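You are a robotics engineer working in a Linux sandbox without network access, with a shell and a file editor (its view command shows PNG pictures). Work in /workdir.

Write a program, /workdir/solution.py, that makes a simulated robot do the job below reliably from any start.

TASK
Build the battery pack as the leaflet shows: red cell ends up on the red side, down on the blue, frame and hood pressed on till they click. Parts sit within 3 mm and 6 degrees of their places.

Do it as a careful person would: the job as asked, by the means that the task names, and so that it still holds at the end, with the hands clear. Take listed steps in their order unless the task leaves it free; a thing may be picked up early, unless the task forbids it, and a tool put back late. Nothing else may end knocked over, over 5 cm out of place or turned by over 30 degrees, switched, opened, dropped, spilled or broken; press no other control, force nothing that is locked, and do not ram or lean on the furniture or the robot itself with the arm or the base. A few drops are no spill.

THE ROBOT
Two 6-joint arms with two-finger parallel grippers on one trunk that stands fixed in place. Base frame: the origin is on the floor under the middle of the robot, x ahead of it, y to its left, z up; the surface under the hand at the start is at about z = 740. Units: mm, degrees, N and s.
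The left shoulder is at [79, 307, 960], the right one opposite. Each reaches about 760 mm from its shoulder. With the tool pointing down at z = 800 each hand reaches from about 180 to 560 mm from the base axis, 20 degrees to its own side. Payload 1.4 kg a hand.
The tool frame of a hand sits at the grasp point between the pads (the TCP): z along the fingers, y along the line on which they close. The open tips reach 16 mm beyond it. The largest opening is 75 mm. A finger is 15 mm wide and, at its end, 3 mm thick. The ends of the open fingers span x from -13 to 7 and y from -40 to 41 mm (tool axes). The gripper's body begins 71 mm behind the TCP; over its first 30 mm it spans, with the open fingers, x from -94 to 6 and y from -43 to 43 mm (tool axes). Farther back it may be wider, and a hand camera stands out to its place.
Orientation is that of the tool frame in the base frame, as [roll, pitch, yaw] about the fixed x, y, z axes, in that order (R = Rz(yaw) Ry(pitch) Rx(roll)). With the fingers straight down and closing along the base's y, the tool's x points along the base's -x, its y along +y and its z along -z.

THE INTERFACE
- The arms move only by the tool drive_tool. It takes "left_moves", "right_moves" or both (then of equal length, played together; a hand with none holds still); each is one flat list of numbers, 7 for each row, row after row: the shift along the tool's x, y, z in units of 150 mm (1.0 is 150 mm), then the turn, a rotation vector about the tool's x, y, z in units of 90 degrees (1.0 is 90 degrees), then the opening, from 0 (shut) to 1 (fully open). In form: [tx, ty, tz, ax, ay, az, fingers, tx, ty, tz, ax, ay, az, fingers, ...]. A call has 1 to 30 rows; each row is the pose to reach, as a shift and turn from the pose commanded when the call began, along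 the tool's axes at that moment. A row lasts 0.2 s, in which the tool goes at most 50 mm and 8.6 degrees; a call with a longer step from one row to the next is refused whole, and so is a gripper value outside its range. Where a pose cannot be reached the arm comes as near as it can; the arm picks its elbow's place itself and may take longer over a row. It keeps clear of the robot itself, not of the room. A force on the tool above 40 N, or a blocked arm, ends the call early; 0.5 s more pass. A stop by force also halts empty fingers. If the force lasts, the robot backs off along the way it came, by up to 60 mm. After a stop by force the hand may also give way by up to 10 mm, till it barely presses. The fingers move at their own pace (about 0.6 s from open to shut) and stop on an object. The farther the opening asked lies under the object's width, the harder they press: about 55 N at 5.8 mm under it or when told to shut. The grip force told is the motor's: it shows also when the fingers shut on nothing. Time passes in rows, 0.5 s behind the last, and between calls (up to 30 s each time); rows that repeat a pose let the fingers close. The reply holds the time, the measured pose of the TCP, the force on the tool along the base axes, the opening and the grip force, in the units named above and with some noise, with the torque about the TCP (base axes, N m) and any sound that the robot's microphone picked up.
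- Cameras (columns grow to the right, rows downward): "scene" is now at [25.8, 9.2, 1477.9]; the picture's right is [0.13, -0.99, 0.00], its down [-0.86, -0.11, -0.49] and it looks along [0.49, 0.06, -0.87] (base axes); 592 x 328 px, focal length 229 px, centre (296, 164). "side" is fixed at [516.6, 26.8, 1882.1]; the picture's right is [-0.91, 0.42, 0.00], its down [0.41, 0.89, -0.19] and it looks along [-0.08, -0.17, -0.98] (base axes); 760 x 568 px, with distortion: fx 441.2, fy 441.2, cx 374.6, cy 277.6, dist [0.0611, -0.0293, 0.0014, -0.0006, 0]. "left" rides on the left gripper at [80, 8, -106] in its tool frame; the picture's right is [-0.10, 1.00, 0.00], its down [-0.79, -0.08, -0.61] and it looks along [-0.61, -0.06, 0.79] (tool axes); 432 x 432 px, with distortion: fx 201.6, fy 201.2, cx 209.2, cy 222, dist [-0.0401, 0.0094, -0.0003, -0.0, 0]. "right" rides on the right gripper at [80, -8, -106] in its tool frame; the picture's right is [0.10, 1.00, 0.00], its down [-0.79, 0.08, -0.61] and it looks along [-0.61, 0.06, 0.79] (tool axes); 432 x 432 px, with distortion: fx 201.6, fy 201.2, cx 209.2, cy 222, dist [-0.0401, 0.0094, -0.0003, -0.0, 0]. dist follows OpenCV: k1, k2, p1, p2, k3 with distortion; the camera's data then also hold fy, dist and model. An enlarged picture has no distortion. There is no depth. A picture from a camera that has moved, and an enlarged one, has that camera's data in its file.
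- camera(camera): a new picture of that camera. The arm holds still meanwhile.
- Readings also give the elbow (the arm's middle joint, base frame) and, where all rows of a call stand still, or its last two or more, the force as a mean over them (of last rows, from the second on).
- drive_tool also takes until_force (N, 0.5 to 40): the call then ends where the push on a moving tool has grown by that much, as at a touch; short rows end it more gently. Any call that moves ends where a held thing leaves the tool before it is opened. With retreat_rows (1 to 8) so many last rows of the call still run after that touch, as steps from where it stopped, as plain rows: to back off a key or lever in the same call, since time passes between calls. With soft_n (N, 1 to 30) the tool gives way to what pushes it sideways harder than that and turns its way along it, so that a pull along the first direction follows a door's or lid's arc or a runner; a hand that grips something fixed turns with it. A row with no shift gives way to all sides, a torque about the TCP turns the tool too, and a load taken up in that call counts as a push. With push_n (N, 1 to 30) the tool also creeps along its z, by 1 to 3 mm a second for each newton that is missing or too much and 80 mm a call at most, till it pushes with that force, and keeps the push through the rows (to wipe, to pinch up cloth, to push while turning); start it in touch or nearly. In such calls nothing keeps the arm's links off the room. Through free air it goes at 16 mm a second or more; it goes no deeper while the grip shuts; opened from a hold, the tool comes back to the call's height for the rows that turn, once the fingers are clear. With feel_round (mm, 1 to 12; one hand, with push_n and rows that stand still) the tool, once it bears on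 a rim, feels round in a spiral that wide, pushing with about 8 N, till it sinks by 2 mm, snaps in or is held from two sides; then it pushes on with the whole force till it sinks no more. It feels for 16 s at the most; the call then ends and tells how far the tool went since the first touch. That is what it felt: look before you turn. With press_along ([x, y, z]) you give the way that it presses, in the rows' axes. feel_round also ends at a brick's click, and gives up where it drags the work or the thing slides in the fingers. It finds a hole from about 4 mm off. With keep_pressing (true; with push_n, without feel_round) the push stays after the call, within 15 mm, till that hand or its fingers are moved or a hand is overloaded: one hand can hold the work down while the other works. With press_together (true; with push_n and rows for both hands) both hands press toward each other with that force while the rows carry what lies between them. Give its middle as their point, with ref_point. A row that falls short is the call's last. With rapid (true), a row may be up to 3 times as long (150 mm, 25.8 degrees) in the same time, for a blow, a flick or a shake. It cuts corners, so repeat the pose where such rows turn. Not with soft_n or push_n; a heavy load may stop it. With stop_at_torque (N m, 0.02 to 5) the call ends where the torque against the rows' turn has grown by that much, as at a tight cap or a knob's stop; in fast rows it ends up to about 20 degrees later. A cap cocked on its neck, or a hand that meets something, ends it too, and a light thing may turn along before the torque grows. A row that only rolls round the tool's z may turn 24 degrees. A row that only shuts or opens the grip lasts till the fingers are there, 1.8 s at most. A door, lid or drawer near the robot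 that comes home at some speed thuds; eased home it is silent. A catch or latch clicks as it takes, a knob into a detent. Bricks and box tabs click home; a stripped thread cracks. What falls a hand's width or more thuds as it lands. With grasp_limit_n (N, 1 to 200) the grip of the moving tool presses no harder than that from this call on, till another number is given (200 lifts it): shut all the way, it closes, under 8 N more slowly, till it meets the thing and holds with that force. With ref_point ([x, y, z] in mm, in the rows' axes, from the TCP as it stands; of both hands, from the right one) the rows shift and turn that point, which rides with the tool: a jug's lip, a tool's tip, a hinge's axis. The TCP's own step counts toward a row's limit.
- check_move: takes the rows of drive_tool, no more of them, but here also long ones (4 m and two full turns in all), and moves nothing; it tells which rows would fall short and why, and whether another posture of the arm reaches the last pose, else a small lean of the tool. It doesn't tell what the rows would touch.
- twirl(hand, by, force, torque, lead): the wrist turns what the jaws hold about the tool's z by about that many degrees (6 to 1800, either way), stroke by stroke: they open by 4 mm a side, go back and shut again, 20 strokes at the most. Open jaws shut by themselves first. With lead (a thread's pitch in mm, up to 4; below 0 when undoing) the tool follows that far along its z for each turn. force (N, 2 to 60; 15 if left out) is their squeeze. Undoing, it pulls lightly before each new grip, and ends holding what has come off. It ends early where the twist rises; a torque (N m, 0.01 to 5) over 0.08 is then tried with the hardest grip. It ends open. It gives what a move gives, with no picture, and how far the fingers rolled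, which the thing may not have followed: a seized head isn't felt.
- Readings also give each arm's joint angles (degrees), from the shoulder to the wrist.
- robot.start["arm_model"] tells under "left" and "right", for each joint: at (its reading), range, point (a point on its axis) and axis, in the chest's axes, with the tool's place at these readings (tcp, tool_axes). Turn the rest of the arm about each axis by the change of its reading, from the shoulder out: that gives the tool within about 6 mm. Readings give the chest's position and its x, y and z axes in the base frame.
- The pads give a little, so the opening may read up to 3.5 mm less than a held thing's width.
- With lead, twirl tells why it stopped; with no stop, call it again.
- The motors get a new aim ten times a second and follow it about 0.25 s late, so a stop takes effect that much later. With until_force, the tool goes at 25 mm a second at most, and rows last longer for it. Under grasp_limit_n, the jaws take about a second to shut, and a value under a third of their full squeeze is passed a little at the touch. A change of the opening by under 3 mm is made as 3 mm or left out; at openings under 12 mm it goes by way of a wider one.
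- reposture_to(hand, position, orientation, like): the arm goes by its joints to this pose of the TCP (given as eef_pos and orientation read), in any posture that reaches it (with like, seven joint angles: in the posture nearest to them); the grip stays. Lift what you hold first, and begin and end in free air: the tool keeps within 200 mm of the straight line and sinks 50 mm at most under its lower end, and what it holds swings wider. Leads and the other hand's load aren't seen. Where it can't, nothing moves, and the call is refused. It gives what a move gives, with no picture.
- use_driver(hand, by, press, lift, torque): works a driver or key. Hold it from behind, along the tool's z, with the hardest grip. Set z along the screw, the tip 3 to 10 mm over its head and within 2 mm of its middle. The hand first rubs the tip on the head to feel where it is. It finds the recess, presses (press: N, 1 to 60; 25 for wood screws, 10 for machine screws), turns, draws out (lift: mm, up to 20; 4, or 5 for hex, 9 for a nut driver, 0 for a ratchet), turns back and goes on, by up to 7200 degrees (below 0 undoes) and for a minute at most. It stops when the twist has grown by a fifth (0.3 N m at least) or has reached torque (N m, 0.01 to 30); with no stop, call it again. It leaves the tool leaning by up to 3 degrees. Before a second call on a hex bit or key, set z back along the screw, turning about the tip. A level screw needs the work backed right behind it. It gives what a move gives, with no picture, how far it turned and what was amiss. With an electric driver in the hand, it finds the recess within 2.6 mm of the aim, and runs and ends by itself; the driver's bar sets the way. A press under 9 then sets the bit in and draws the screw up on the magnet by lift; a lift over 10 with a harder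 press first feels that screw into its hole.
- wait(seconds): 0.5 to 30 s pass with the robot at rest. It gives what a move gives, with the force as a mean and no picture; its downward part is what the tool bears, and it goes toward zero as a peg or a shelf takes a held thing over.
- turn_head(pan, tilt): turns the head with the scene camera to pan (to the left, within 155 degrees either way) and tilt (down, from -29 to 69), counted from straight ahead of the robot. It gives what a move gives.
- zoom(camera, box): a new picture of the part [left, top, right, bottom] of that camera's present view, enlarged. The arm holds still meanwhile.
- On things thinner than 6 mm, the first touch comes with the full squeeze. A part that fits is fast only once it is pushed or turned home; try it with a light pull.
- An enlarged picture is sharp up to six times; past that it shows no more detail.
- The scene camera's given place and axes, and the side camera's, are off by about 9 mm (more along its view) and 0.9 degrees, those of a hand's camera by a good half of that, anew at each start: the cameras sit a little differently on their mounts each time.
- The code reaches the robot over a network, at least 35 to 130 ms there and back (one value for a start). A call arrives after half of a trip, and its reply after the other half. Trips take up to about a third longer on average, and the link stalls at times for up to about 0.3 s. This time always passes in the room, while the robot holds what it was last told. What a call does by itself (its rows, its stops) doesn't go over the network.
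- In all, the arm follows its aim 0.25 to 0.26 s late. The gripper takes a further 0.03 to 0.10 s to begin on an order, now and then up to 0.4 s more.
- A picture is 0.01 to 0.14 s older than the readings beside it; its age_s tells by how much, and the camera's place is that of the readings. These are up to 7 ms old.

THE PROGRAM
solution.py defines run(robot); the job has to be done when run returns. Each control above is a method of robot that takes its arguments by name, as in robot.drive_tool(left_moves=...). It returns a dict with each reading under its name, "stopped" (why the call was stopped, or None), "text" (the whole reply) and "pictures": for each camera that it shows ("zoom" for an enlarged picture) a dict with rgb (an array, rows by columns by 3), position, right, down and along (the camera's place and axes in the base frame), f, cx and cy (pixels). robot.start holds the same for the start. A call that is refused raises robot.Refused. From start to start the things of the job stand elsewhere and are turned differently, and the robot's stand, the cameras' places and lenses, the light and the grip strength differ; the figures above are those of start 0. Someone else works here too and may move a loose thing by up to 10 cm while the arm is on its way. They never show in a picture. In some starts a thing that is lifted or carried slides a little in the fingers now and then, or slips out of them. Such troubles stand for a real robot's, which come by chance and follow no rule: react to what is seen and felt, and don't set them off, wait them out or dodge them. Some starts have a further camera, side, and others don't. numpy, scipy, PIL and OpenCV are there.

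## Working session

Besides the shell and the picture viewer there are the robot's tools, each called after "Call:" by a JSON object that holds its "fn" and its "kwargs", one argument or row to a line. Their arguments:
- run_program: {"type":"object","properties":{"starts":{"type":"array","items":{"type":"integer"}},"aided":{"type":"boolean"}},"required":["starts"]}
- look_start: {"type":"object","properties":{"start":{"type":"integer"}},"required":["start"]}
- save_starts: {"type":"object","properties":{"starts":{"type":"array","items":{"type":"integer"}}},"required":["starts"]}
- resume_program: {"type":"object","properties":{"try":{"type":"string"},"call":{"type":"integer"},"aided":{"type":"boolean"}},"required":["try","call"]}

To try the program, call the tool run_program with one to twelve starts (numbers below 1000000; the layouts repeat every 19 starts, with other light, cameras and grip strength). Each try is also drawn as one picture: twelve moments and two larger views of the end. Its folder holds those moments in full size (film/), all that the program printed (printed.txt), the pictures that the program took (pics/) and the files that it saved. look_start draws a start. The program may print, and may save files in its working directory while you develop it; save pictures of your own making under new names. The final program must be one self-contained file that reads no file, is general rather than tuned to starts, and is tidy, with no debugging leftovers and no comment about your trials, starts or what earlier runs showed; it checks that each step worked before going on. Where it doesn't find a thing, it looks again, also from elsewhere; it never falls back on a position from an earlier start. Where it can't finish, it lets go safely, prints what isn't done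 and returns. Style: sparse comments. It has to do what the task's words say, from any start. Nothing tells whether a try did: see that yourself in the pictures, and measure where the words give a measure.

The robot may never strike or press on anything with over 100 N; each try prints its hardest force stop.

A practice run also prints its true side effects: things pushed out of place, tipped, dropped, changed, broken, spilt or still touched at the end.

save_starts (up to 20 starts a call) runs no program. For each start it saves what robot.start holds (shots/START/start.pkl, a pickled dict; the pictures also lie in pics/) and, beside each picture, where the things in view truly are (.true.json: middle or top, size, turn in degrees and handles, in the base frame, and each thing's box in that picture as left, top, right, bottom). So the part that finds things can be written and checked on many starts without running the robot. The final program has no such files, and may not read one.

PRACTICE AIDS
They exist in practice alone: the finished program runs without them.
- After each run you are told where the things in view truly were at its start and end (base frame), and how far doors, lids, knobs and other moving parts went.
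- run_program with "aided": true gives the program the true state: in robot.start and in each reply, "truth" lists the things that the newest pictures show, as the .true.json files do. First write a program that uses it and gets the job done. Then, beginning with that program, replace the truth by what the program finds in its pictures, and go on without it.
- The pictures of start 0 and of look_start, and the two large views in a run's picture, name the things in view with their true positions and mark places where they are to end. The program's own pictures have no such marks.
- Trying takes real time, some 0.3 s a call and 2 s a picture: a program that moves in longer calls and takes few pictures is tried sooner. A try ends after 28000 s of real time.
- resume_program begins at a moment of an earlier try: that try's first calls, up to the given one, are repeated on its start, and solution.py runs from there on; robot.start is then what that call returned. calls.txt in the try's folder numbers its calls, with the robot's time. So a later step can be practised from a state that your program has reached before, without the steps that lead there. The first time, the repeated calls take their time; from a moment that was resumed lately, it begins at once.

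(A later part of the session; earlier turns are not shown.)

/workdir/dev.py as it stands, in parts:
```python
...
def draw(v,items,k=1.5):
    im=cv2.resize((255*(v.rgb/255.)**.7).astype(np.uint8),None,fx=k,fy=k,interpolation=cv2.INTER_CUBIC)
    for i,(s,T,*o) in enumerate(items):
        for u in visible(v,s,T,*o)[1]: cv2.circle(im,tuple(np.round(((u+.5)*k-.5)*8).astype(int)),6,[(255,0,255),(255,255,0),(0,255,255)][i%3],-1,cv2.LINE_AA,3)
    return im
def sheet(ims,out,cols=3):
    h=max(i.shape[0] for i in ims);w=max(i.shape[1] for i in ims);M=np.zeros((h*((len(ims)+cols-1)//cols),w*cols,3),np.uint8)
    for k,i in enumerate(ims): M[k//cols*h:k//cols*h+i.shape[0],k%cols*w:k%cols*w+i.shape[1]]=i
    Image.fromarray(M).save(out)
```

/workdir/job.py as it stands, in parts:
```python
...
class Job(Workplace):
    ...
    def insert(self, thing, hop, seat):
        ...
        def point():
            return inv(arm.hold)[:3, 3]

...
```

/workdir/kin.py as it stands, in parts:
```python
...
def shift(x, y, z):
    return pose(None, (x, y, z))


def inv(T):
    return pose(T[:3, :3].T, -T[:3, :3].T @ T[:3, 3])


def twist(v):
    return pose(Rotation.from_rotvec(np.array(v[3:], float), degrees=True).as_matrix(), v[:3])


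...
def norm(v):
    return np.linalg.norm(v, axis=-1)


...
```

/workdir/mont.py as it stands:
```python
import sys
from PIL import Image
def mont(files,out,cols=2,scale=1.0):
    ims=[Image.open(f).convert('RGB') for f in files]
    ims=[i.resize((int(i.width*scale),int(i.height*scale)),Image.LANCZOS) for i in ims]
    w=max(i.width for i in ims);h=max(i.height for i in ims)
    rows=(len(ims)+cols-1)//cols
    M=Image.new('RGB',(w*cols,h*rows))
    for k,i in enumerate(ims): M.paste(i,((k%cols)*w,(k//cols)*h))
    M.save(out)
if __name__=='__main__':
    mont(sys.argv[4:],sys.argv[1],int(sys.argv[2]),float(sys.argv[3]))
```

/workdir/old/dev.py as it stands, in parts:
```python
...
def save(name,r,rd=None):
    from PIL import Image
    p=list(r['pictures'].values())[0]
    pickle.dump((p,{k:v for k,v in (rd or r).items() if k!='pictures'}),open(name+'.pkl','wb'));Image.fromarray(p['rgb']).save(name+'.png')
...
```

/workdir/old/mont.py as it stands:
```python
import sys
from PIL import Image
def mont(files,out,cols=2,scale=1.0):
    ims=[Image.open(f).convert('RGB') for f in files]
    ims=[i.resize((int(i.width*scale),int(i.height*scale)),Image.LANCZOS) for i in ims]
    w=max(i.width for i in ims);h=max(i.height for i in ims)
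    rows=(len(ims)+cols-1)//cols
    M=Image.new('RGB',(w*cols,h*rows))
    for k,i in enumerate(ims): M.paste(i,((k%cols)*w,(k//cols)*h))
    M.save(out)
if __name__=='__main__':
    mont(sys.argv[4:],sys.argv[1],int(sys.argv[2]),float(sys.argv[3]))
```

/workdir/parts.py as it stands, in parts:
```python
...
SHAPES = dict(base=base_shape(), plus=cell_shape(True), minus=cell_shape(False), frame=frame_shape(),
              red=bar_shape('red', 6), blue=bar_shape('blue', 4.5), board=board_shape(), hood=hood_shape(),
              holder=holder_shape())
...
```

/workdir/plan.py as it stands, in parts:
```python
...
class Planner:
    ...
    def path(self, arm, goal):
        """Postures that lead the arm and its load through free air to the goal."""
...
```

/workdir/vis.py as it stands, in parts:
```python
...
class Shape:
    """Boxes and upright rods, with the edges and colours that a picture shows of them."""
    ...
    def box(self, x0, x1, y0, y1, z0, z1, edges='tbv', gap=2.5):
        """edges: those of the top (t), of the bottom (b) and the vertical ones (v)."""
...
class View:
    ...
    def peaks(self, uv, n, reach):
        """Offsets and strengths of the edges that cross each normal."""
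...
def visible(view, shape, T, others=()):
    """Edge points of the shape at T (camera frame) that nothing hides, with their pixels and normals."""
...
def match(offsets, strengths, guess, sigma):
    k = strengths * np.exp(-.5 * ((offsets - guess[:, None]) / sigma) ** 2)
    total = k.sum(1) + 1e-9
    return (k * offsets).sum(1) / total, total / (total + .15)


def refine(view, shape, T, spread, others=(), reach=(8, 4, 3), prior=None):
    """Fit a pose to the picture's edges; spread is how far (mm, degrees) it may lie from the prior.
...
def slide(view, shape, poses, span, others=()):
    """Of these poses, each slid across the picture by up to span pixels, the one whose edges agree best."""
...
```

```bash
cd /workdir; V="offset\|  mv \|LAG" ./lg 021 survey | head -130
```

```text
survey [('holder', [477, 201], 0), ('hood', [556, -469], 90)]
mount left [-8.36 3.79 5.55 0.01 0.03 0.14] 0.78
 see 2 l base q 0.65 moved [-8.39 -6.63 -4.61 0.04 2.95 -0.5 ]
 see 3 l base q 0.73 moved [4.21 1.05 3. -0.19 -0.82 -0. ]
 see 4 l base q 0.73 moved [-1.43 0.06 -1.28 0.23 0.17 0.18]
mount right [5.99 7.14 0.3 -0.38 -0.36 0.16] 0.79
 see 6 r base q 0.63 moved [-16.92 2.67 -5.75 -0.13 3.1 3.71]
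 see 7 r base q 0.72 moved [0.66 -1.39 1.2 0. -0.23 -0.06]
 see 8 r base q 0.76 moved [1.84 -0.74 0.67 -0.27 -0.35 -0.59]
DRAG right [-18.38 53.28 63.82 38.9 0. 0. ] [-189.8 63.05 0. ] [1066.7]
 see 9 r hood q 0.74 moved [1.94 -5.23 5.5 -0.18 -1.11 0.2 ]
 see 10 r hood q 0.73 moved [0.58 0.48 0.17 -0.14 -0.14 0.01]
 servo [0.44 0.08 -1.92] 0.47
 hauled [-191.02 64.74 -1.34]
 see 11 r hood q 0.71 moved [1.4 25.67 6. -1.76 -0.45 -0.23]
TAKE hood right final q [-32.37 42.92 93.41 46.49 -4.33 53.88] cost 4.04 [1091.1]
 see 12 r hood q 0.59 moved [-2.38 -2.44 -0.2 0.6 0.2 1.02]
 see 13 r hood q 0.61 moved [-0.14 0.77 1.27 -0.05 0.1 0.3 ]
 servo [0.91 -0.23 -0.71] 0.13
 see 14 r hood q 0.63 moved [0.03 0.36 0.02 0.31 -0.19 -0.53]
 servo [0.03 0.12 0.18] 0.10
 gripped 43.30 40.40
 see 15 r hood q 0.62 moved [-0.1 -0.21 -0.2 -0.03 -0.09 -0.13]
INSERT hood q [35.24 40.71 107.67 -52.38 33.83 3.31] [1105.9]
WATCH [-68.47 281.94 244.94 1. ] [-12.69 40.54 57.52 56.21 42.79 53.15]
 see 16 l base q 0.74 moved [-0.48 2.22 0.22 0.35 -0.21 -0.51]
 see 17 r hood q 0.67 moved [-1.17 -0.08 -0.5 0.22 1.23 -0.34]
 see 18 l base q 0.73 moved [0.14 -0.6 -0.02 -0.12 -0.03 -0.17]
 see 19 l hood q 0.72 moved [1.25 -1.03 1.2 -0.03 -1.03 -0.45]
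 see 20 r hood q 0.67 moved [-0.41 -0.11 -0.18 0.03 0.77 0.05]
 see 21 l base q 0.72 moved [0.03 0.28 0.5 -0.08 0.09 -0.08]
 see 22 l hood q 0.70 moved [1.71 -0.83 1.02 0.12 -0.71 -0.16]
 servo [2.19 2.65 3.44] 1.14
 see 23 r hood q 0.70 moved [-0.3 -0.03 -0.12 0.03 0.53 -0.07]
 see 24 l base q 0.73 moved [0.12 0.57 0.53 -0.05 0. -0.05]
 see 25 l hood q 0.73 moved [0.82 -0.84 0.17 -0.22 -0.51 0.09]
 servo [3.5 2.34 6.52] 1.60
 see 26 r hood q 0.67 moved [-0.21 -0.04 -0.08 -0.04 0.42 0.02]
 see 27 l base q 0.72 moved [0.26 0.43 0.32 0.04 0.02 0.06]
 see 28 l hood q 0.73 moved [0.23 0.51 0.2 -0.11 -0.39 0.01]
 servo [2.67 2.11 5.31] 1.61
 see 29 r hood q 0.69 moved [-0.14 -0.06 -0.05 0.02 0.28 -0.06]
 see 30 l base q 0.73 moved [0.25 0.37 0.44 -0.03 0. -0.03]
 see 31 l hood q 0.67 moved [0.45 0.05 -0.49 0.03 -0.37 -0.03]
 servo [1.48 0.65 3.37] 1.48
 see 32 r hood q 0.67 moved [-0.26 -0.07 -0.07 -0.06 0.32 0.08]
 see 33 l base q 0.68 moved [0.35 0.54 0.51 -0.05 -0.06 -0.03]
 see 34 l hood q 0.73 moved [-0.22 1.74 0.89 -0.26 -0.34 0.29]
 servo [2.48 1.55 3.45] 1.05
 see 35 r hood q 0.68 moved [-0.06 -0.03 -0.02 -0.01 0.14 -0.08]
 see 36 l base q 0.69 moved [0.54 0.54 0.37 -0. -0.14 0.07]
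 see 37 l hood q 0.72 moved [0.47 0.38 0.18 -0.19 -0.31 0.12]
 servo [2. 0.85 4.86] 1.04
 see 38 r hood q 0.68 moved [-0.3 0.02 -0.08 0.04 0.28 -0.14]
 see 39 l base q 0.68 moved [0.51 0.7 0.6 -0.02 -0.14 0.08]
 see 40 l hood q 0.72 moved [0.16 0.5 -0.08 -0.23 -0.28 0.12]
 servo [1.95 0.71 4.78] 1.20
 see 41 r hood q 0.68 moved [-0.25 -0.02 -0.04 0.01 0.21 -0.12]
 see 42 l base q 0.69 moved [0.51 0.63 0.71 -0.1 -0.17 -0.01]
 see 43 l hood q 0.73 moved [0.31 0.05 0.19 -0.22 -0.3 0.16]
 servo [1.3 0.49 3.04] 1.22
 see 44 r hood q 0.66 moved [-0.32 -0.02 -0.06 0.07 0.42 -0.19]
 see 45 l base q 0.66 moved [0.37 0.96 0.83 -0.02 0.01 0.07]
 see 46 l hood q 0.73 moved [0.34 -0.55 0.71 -0.12 -0.2 -0.15]
 servo [2.09 0.81 1.77] 1.05
 see 47 r hood q 0.67 moved [0.03 0.03 -0.06 0.08 0.1 -0.13]
 see 48 l base q 0.67 moved [0.63 0.61 1.26 -0.06 -0.12 0. ]
 see 49 l hood q 0.73 moved [0.28 0.16 0.9 -0.08 -0.35 0.15]
 servo [1.15 0.29 0.83] 0.94
 see 50 r hood q 0.67 moved [0.04 0.02 -0. 0.04 0.1 -0.08]
 see 51 l base q 0.67 moved [0.17 0.9 1.12 -0.09 -0.04 0.1 ]
 see 52 l hood q 0.75 moved [-0.23 -0.15 -0. -0.07 -0.08 0.01]
 servo [2.34 0.78 2.54] 0.73
 see 53 r hood q 0.70 moved [0.14 0.06 -0. 0.05 0.01 -0.07]
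 see 54 l base q 0.69 moved [0.07 0.88 0.81 -0.11 -0.29 0.08]
 see 55 l hood q 0.76 moved [0.74 0.81 0.71 -0.08 -0.32 0.19]
 servo [0.18 1.87 2.74] 0.65
 see 56 r hood q 0.67 moved [-0.36 -0.01 -0.1 0.05 0.31 -0.16]
 see 57 l base q 0.67 moved [-0.12 0.85 0.65 -0.12 -0.06 0.08]
 see 58 l hood q 0.76 moved [-0.05 -1.14 -0.7 -0.19 -0.03 -0.02]
 servo [1.77 1.11 3.98] 0.82
 see 59 r hood q 0.67 moved [0.02 -0.07 -0.17 -0.08 -0.01 0.08]
 see 60 l base q 0.72 moved [-0.18 0.96 0.59 -0.1 -0.01 0.1 ]
 see 61 l hood q 0.73 moved [-0.48 0.91 -0.51 0.11 -0.04 0.05]
 servo [0.11 -0.12 -0. ] 0.39
 sunk -6.03
 see 62 r hood q 0.69 moved [-0.11 0.03 0.08 0.06 0.12 -0.18]
 see 63 l base q 0.48 moved [-0.24 2. 1.28 -0.09 -0.02 0.23]
 see 64 l hood q 0.77 moved [0.46 0.9 0.5 0.32 -0.09 0.06]
 inserted [-0.13 0.09 -1.58 0.1 0.45 -0.24] [-1.1 0.1 -1.3]
 see 65 l base q 0.49 moved [-0.29 2.21 1.17 -0.04 0. 0.06]
 seated 66 hood 0.67 [0.36 -0.65 0.7 -0.13 -0.18 0.67]
PRESS hood right [29.83 51.19 61.23 28.89 11.04 13.44] [1167.0]
 see 67 r hood q 0.59 moved [0.99 -0.52 -1.7 0.35 -0.41 0.8 ]
 see 68 r hood q 0.60 moved [0.54 0.16 -0.13 0.06 -0.19 0.37]
 servo [-1.91 -1.55 -5.68] 1.05
 see 69 r hood q 0.60 moved [0.15 -0.14 -0.23 0.02 -0.17 -0.03]
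 servo [0.16 0.49 -0.57] 0.50
 push 2 moved [-2.17 0.51 -3.3 ] clicks 0
 push 14 moved [1.12 0.02 0.02] clicks 0
 TEXT 1191.20 heard: snap
 push 22 moved [0.34 0.91 -1.04] clicks 1
 see 70 l base q 0.49 moved [-0.2 3.25 1.42 0.07 0.28 0.08]
 seated 71 hood 0.66 [0.84 0.36 -0.23 -0.13 -0.27 0.03]
```

View /workdir/runs/021_start0/film.png

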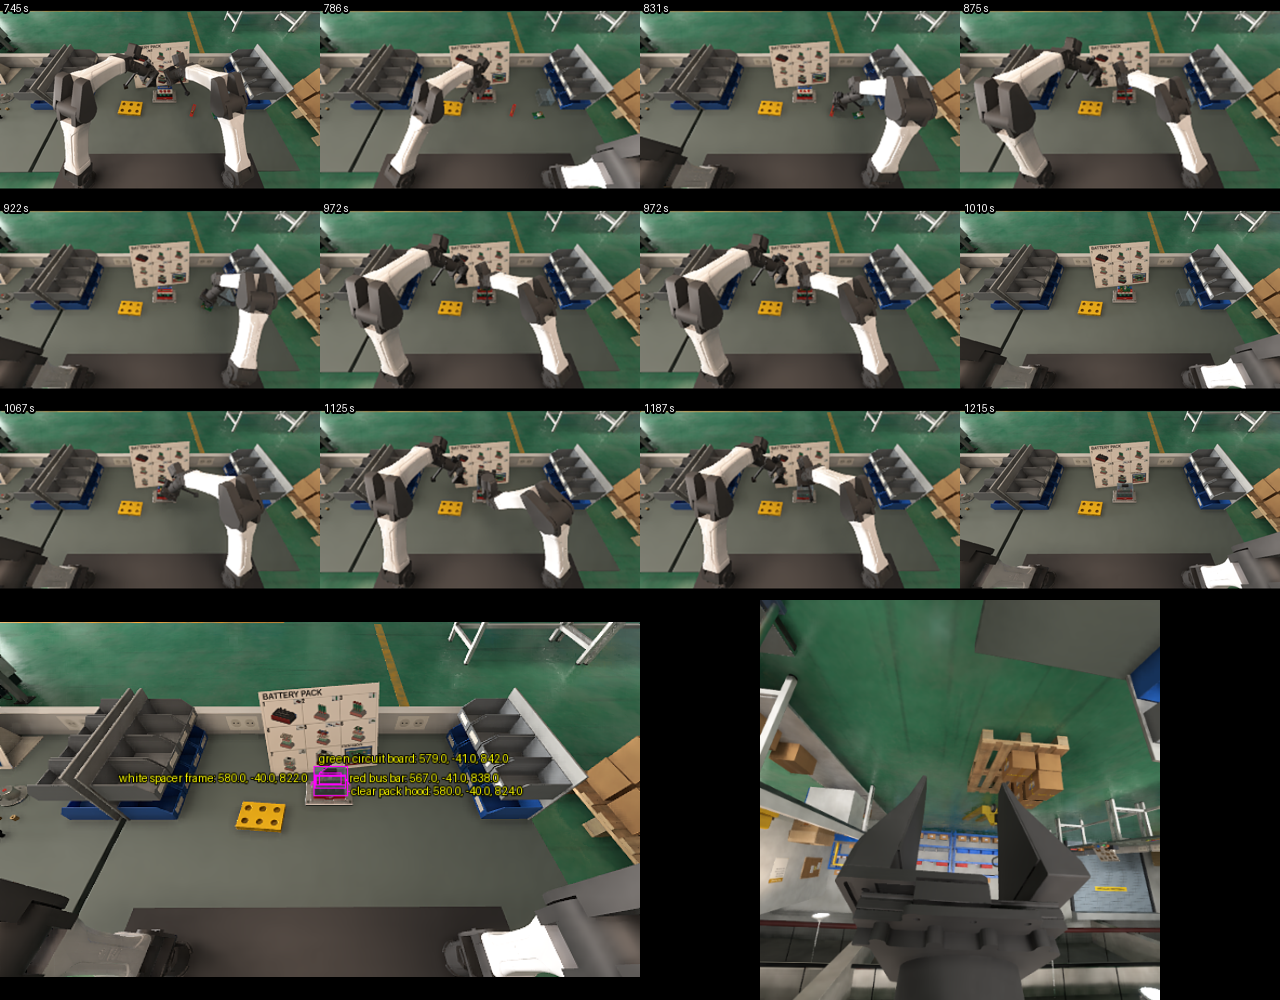

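```bash
cd /workdir && python3 mont.py /tmp/m.png 3 0.8 runs/021_start0/s/{014_hood,020_hood,022_hood,061_hood,063_base,071_seated}.jpg; V="LAG\| see \|offset" ./lg 021 INSERT | head -50;  grep "offset" runs/021_start0/log.txt | sed -n '12,70p' | sed 's/  */ /g' | awk 'NR%3==0'
```

```text
INSERT hood q [35.24 40.71 107.67 -52.38 33.83 3.31] [1105.9]
 mv r dq [68.24 -2.63 14.68 -99.58 38.2 -51.1 ] err [-0.21 0.08 0.03 1.26 -0.41 0.11] lag [0.02 0.49 0.3 -1.61 0.16 -0.25]
 mv l dq [-97.86 51.61 -23.11 -20.67 41.38 52.23] err [-0.01 -0.41 -0.07 -0.1 -0.16 0.19] lag [-0.25 0.95 -0.41 -0.12 0.44 0.04]
WATCH [-68.47 281.94 244.94 1. ] [-12.69 40.54 57.52 56.21 42.79 53.15]
 mv r dq [0.21 0.47 0.41 -2.5 0.12 -0.62] err [0.01 -0.09 0.13 1.18 -0.06 -0.12] lag [0.24 0.64 0.19 -1.52 0.36 -0.06]
 servo [2.19 2.65 3.44] 1.14
 mv r dq [0. 0. -0.49 0. -0.04 0.4 ] err [0.2 0.29 0.35 0.39 0.43 -0.15] lag [0.04 0.29 -0.83 -0.51 -0.04 0.34]
 servo [3.5 2.34 6.52] 1.60
 mv r dq [0. 0. -0.77 0. 0.15 0.14] err [-0.04 -0.01 0.39 0.44 0.09 0.13] lag [0.08 0.29 -0.97 -0.55 0.25 0.1 ]
 servo [2.67 2.11 5.31] 1.61
 mv r dq [0. -0.24 -0.51 0. -0.11 -0.06] err [0.02 0.17 0.04 0.43 -0.15 -0.14] lag [0.06 -0.8 -0.74 -0.55 0.03 0. ]
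 servo [1.48 0.65 3.37] 1.48
 mv r dq [-0.1 3.3 1.81 -6.64 -0.31 -0.12] err [-0.1 -0.05 0.14 0.89 -0.08 0.04] lag [-0.02 0.63 0.14 -1.59 0.01 -0.14]
 servo [2.48 1.55 3.45] 1.05
 mv r dq [0. 0. -0.52 0. 0.28 0.3 ] err [0.06 0.27 0.16 0.36 0.06 0.01] lag [-0.08 0.3 -0.87 -0.47 0.26 0.18]
 servo [2. 0.85 4.86] 1.04
 mv r dq [0. -0.29 -0.3 0. 0.2 0.05] err [-0.02 0.24 0.1 0.42 -0.13 0.08] lag [-0.06 -0.99 -0.86 -0.54 0.43 0.05]
 servo [1.95 0.71 4.78] 1.20
 mv r dq [0. -0.3 -0.29 0. 0.22 0.02] err [-0.02 0.14 -0.01 0.52 -0.15 0.11] lag [-0.04 -1.06 -0.78 -0.63 0.54 -0.07]
 servo [1.3 0.49 3.04] 1.22
 mv r dq [-0.01 1.1 0.52 -2.95 -0.06 -0.23] err [0. 0.11 0.13 0.64 -0.32 -0.07] lag [-0.03 0.47 0.15 -1.34 0.25 -0.03]
 servo [2.09 0.81 1.77] 1.05
 mv r dq [0. 0. -0.42 0. 0.33 0.19] err [-0.02 0.05 -0.06 0.62 -0.07 0.19] lag [-0.01 0.42 -0.72 -0.83 0.57 -0.01]
 servo [1.15 0.29 0.83] 0.94
 mv r dq [0. 0.24 0.53 -1.84 -0.06 -0.31] err [-0. -0.12 0.05 0.84 -0.04 0.31] lag [-0.01 0.66 0.2 -1.73 0.06 -0.38]
 servo [2.34 0.78 2.54] 0.73
 mv r dq [0. 0. -0.48 0. 0.13 -0.2 ] err [-0.03 0.33 0.1 0.01 0.36 -0.07] lag [0.02 0.25 -0.87 -0.34 0.16 -0.22]
 servo [0.18 1.87 2.74] 0.65
 mv r dq [0. -0.34 0.07 0. -0.38 0.18] err [0.13 0.35 0.07 -0.12 0.31 -0.1 ] lag [-0.11 -1.31 0.16 -0.21 -0.28 0.23]
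 servo [1.77 1.11 3.98] 0.82
 mv r dq [0. -0.21 -0.29 0. -0.01 -0.09] err [-0.04 -0.15 -0.12 0.37 -0.03 0.07] lag [-0.08 -1.05 -0.67 -0.7 -0.15 -0.34]
 servo [0.11 -0.12 -0. ] 0.39
 mv r dq [0. 0.59 0. 0. 0. -0. ] err [-0.03 0.32 0.05 -0.13 -0.11 -0.32] lag [-0.05 0.26 -0.33 -0.2 -0.05 0. ]
 sunk -6.03
 mv r dq [-0.06 6.68 0.42 -8.3 -0.15 0.29] err [-0.03 0.1 -0.26 0.73 0.13 0.23] lag [-0.09 0.48 -0.5 -1.88 -0.32 -0.02]
 inserted [-0.13 0.09 -1.58 0.1 0.45 -0.24] [-1.1 0.1 -1.3]
 mv r dq [-0. -4.97 0.27 4.7 -0. -0. ] err [0.01 -0.19 -0.28 0.37 0.01 -0.01] lag [-0.09 -0.97 -0.47 0.1 -0.19 -0.01]
 seated 66 hood 0.67 [0.36 -0.65 0.7 -0.13 -0.18 0.67]
PRESS hood right [29.83 51.19 61.23 28.89 11.04 13.44] [1167.0]
 mv r dq [-6.94 6.5 -49.63 91.35 -22.68 10.77] err [0.06 -0.24 0.42 -1.12 0.1 0.04] lag [-0.18 0.82 -0.21 -0.02 -0.29 0.16]
 mv r dq [-0.07 1.12 2.86 -3.4 -0.15 0.07] err [0.02 -0.58 0.33 -0.87 -0.04 0.11] lag [-0.16 1.23 -0.25 0.06 -0.18 0.08]
 servo [-1.91 -1.55 -5.68] 1.05
 mv r dq [0. 0. 0.54 0. 0.11 -0.04] err [-0.03 0.08 0.26 -0.32 0.07 0.1 ] lag [-0.13 0.75 -0.28 0.28 0.35 0.01]
 servo [0.16 0.49 -0.57] 0.50
 mv r dq [0.01 0.84 -0.23 -0.2 -0.1 -0.18] err [-0.02 -0.17 -0.16 -0.62 0.01 0.1 ] lag [-0.13 0.99 -0.6 0.07 -0.21 -0.41]
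 push 2 moved [-2.17 0.51 -3.3 ] clicks 0
 push 14 moved [1.12 0.02 0.02] clicks 0
 TEXT 1191.20 heard: snap
 push 22 moved [0.34 0.91 -1.04] clicks 1
 mv r dq [-0.13 -1.66 -2.85 4.73 -0.03 -0.17] err [-0.03 -0.3 0.11 -0.14 -0. -0.06] lag [-0.13 -0.86 -0.87 0.61 0.08 -0.26]
 offset [ 0.1 0.53 -0.5 -2.31 -1.54 -1.49] at [594.99 -38.76 740.15] left [-0.12 0.5 0.37 0.02 0.02 -0.08]
 offset [ 0.1 0.49 -0.53 -2.27 -1.63 -1.68] at [592.46 -41.04 857.43] left [ 0.1 -0.13 -0.02 -0.04 -0.28 -0.04]
 offset [ 0.1 0.48 -0.53 -2.27 -1.66 -1.7 ] at [592.54 -41.3 855.72] left [ 0.19 -0.41 -0.09 -0.02 -0.17 -0.01]
 offset [ 0.09 0.48 -0.51 -2.27 -1.67 -1.73] at [591.2 -40.89 852.63] left [ 0.17 -0.46 -0.06 -0.14 -0.18 0.02]
 offset [ 0.1 0.47 -0.49 -2.28 -1.67 -1.73] at [592.08 -40.58 853.84] left [-0.01 0.23 0.1 -0.09 -0.15 -0. ]
 offset [ 0.1 0.45 -0.45 -2.3 -1.67 -1.74] at [593.25 -39.06 855.78] left [ 0.12 -0.05 -0.08 0. -0.14 -0. ]
 offset [ 0.1 0.41 -0.37 -2.35 -1.69 -1.77] at [592.3 -39.83 831.7 ] left [-0.17 0.76 0.4 -0.19 -0.14 0.03]
 offset [ 0.12 0.32 -0.23 -2.41 -1.69 -1.8 ] at [592.71 -38.74 830.29] left [ 0.03 0.11 0.09 -0.15 -0.09 0.02]
 offset [ 0.17 0.14 0.09 -2.55 -1.7 -1.83] at [592.55 -37.91 830.37] left [-0.01 0.26 0.13 -0.16 -0.11 0.02]
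 offset [ 0.28 -0.27 0.79 -2.85 -1.72 -1.88] at [592.68 -36.3 832.11] left [ 0.03 -0.01 0.07 -0.16 -0.12 0.03]
 offset [ 0.45 -0.97 1.99 -3.39 -1.75 -1.94] at [591.56 -34.02 824.88] left [ 0.05 -0.29 -0.02 -0.1 -0.07 -0.04]
 offset [ 0.84 -2.56 4.7 -4.6 -1.81 -2.08] at [590.45 -28.59 825.82] left [-0.03 0.06 0.14 -0.08 -0.14 0.02]
 offset [ 1.01 -3.32 6.02 -5.19 -1.85 -2.16] at [588.23 -26.73 824.11] left [-0.02 -0.02 0.04 -0.03 -0.08 -0.01]
 offset [ 1.09 -3.58 6.44 -5.37 -1.86 -2.2 ] at [590.03 -26.83 823.91] left [-0. 0.28 0.14 -0.11 -0.04 0.04]
 offset [ 1.1 -3.61 6.5 -5.39 -1.87 -2.19] at [588.41 -25.77 822.67] left [ 0.15 -0.67 -0.23 -0.09 -0.07 -0.01]
 offset [ 1.12 -3.59 6.47 -5.36 -1.87 -2.17] at [590.18 -24.3 826.99] left [-0.12 0.56 0.13 0.09 -0.05 0.01]
 offset [ 1.18 -3.61 6.51 -5.36 -1.85 -2.14] at [589.93 -24.07 778.57] left [-0. 0.19 -0. 0.14 0.05 0.02]
 offset [ 1.74 0.51 -0.87 -2.12 0.73 2.13] at [588.32 -25.88 774.85] left [ 0.08 0.02 -0.05 0.03 -0.09 -0. ]
```

View /tmp/m.png

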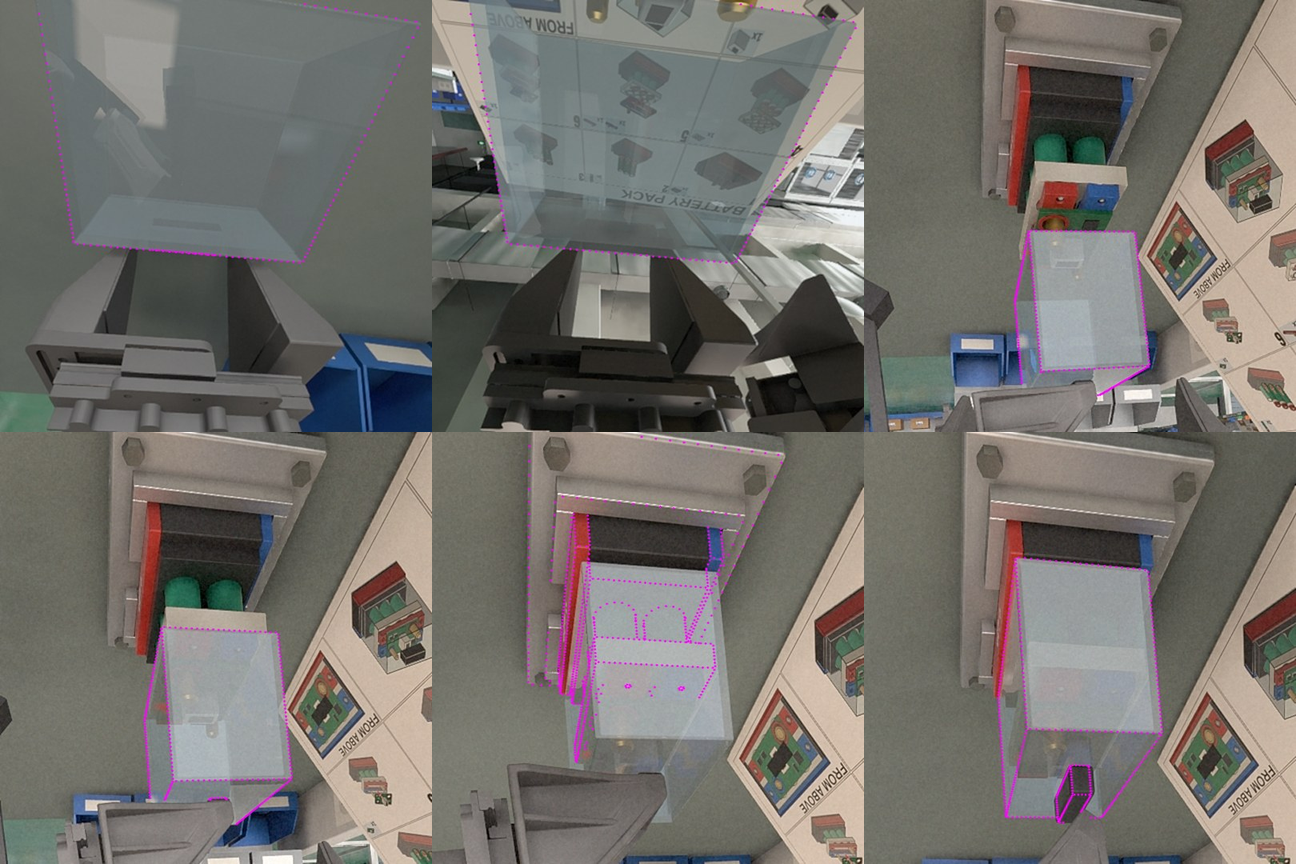

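```bash
cd /workdir && ls runs/021_start0/pics | tail -8; python3 - <<'EOF'
from PIL import Image
import glob
f=sorted(glob.glob('/workdir/runs/021_start0/pics/*.png'))
ims=[Image.open(x) for x in f[-5:]]
print([ (x.split('/')[-1],i.size) for x,i in zip(f[-5:],ims)])
W=Image.new('RGB',(432*3,864))
for k,i in enumerate(ims): W.paste(i.point(lambda v:255*(v/255)**.6).resize((432,432)),(432*(k%3),432*(k//3)))
W.paste(ims[-1].point(lambda v:255*(v/255)**.6).crop((160,312,280,432)).resize((432,432),Image.BICUBIC),(864,432))
W.save('/tmp/m.png')
EOF
```

```text
808_zoom.json
808_zoom.png
810_zoom.json
810_zoom.png
812_zoom.json
812_zoom.png
822_zoom.json
822_zoom.png
[('806_zoom.png', (432, 432)), ('808_zoom.png', (432, 432)), ('810_zoom.png', (432, 432)), ('812_zoom.png', (432, 432)), ('822_zoom.png', (432, 432))]
```

View /tmp/m.png

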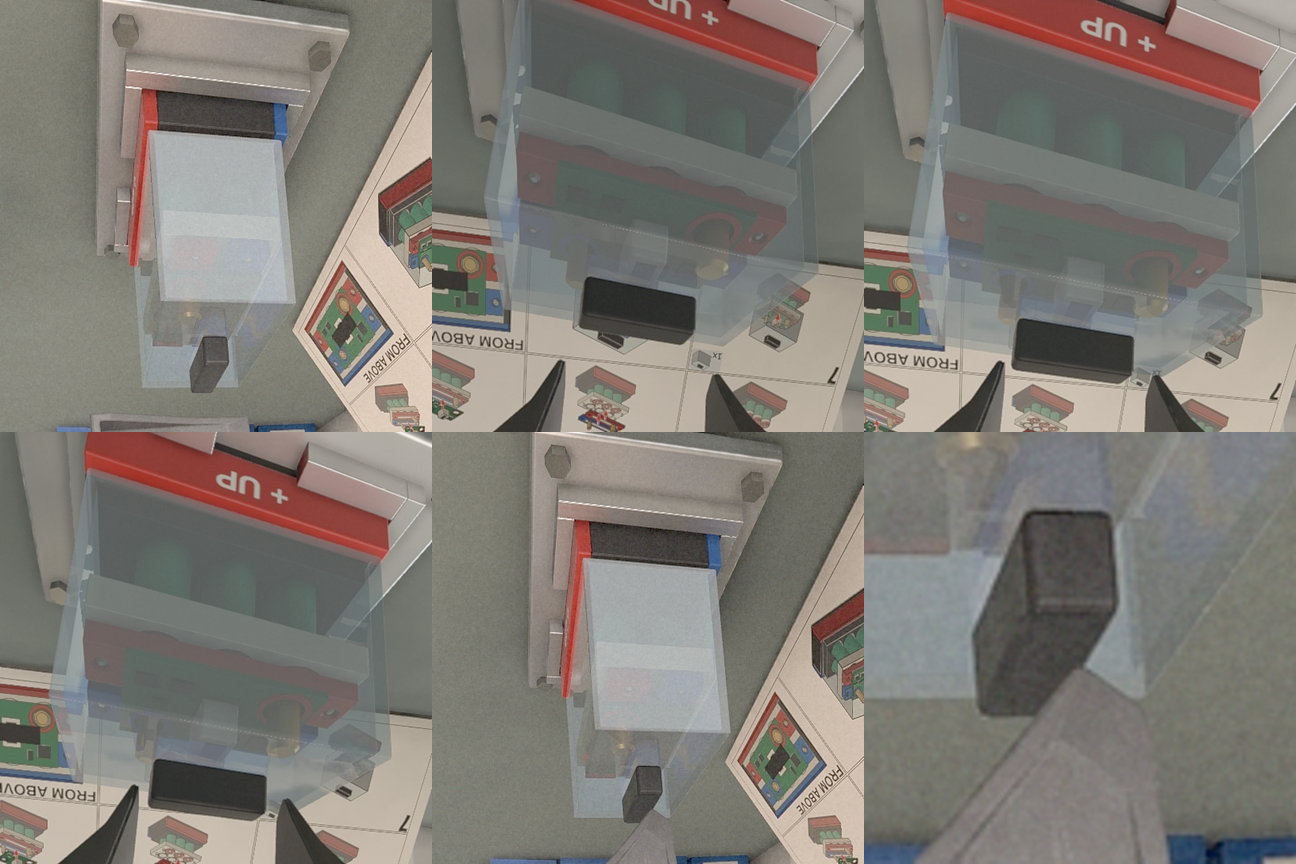

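```bash
cd /workdir && cat > /tmp/h.py <<'EOF'
import sys;sys.path.insert(0,'/workdir')
from dev import *
def load(fn):
    p=json.load(open(fn+'.json'));p['rgb']=np.array(Image.open(fn+'.png').convert('RGB'));return View(p)
def hs(hx,hy,top,only=False):
    s=Shape();s.box(-32.5,32.5,-54,54,0,83,'' if only else 'tbv',gap=3);s.box(-hx,hx,-hy,hy,83,top,gap=1);return s
ims=[]
for n in (806,808,810,812):
    v=load('/workdir/runs/021_start0/pics/%d_zoom'%n)
    T0=inv(v.cam)@shift(580,-40,774);m=T0[:3,3]/norm(T0[:3,3])
    T=slide(v,SHAPES['hood'],[shift(*m*d)@twist(np.r_[0,0,0,m*r])@T0 for d in range(-20,21,5) for r in (-4,-2,0,2,4)],60)
    T,q,_=refine(v,SHAPES['hood'],T,(10,10,10,4,4,4),reach=(9,6,4,3,3))
    res=[]
    for hx in (4,4.5,5,5.5,6):
      for hy in np.arange(19,24,.5):
        for top in (97,98,99,100):
            P,uv,nn=visible(v,hs(hx,hy,top,True),T);o,s=v.peaks(uv,nn,3);res.append((match(o,s,np.zeros(len(P)),.8)[1].mean(),hx,hy,top))
    print(n,q,np.array(sorted(res)[::-1][:3]).tolist());ims.append(draw(v,[(SHAPES['hood'],T)],1.4))
sheet(ims,'/tmp/m.png',2)
EOF
python3 /tmp/h.py
```

```text
806 0.6706629197061631 [[0.6430993690055229, 6.0, 21.5, 99.0], [0.6415897947568568, 6.0, 22.0, 99.0], [0.6249518123112352, 6.0, 22.5, 99.0]]
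808 0.6074194054779806 [[0.6617127148827984, 5.0, 21.5, 99.0], [0.6558616475609303, 4.5, 21.5, 99.0], [0.6536436305174478, 4.5, 22.0, 99.0]]
810 0.534920183854005 [[0.6229165235069346, 4.5, 22.0, 99.0], [0.622350419287341, 5.0, 21.5, 99.0], [0.6084090350470773, 5.0, 22.0, 99.0]]
812 0.5319852231696895 [[0.6049073706698446, 5.0, 22.0, 99.0], [0.5940972250620341, 4.5, 22.0, 99.0], [0.5886145134673373, 5.0, 21.0, 99.0]]
```

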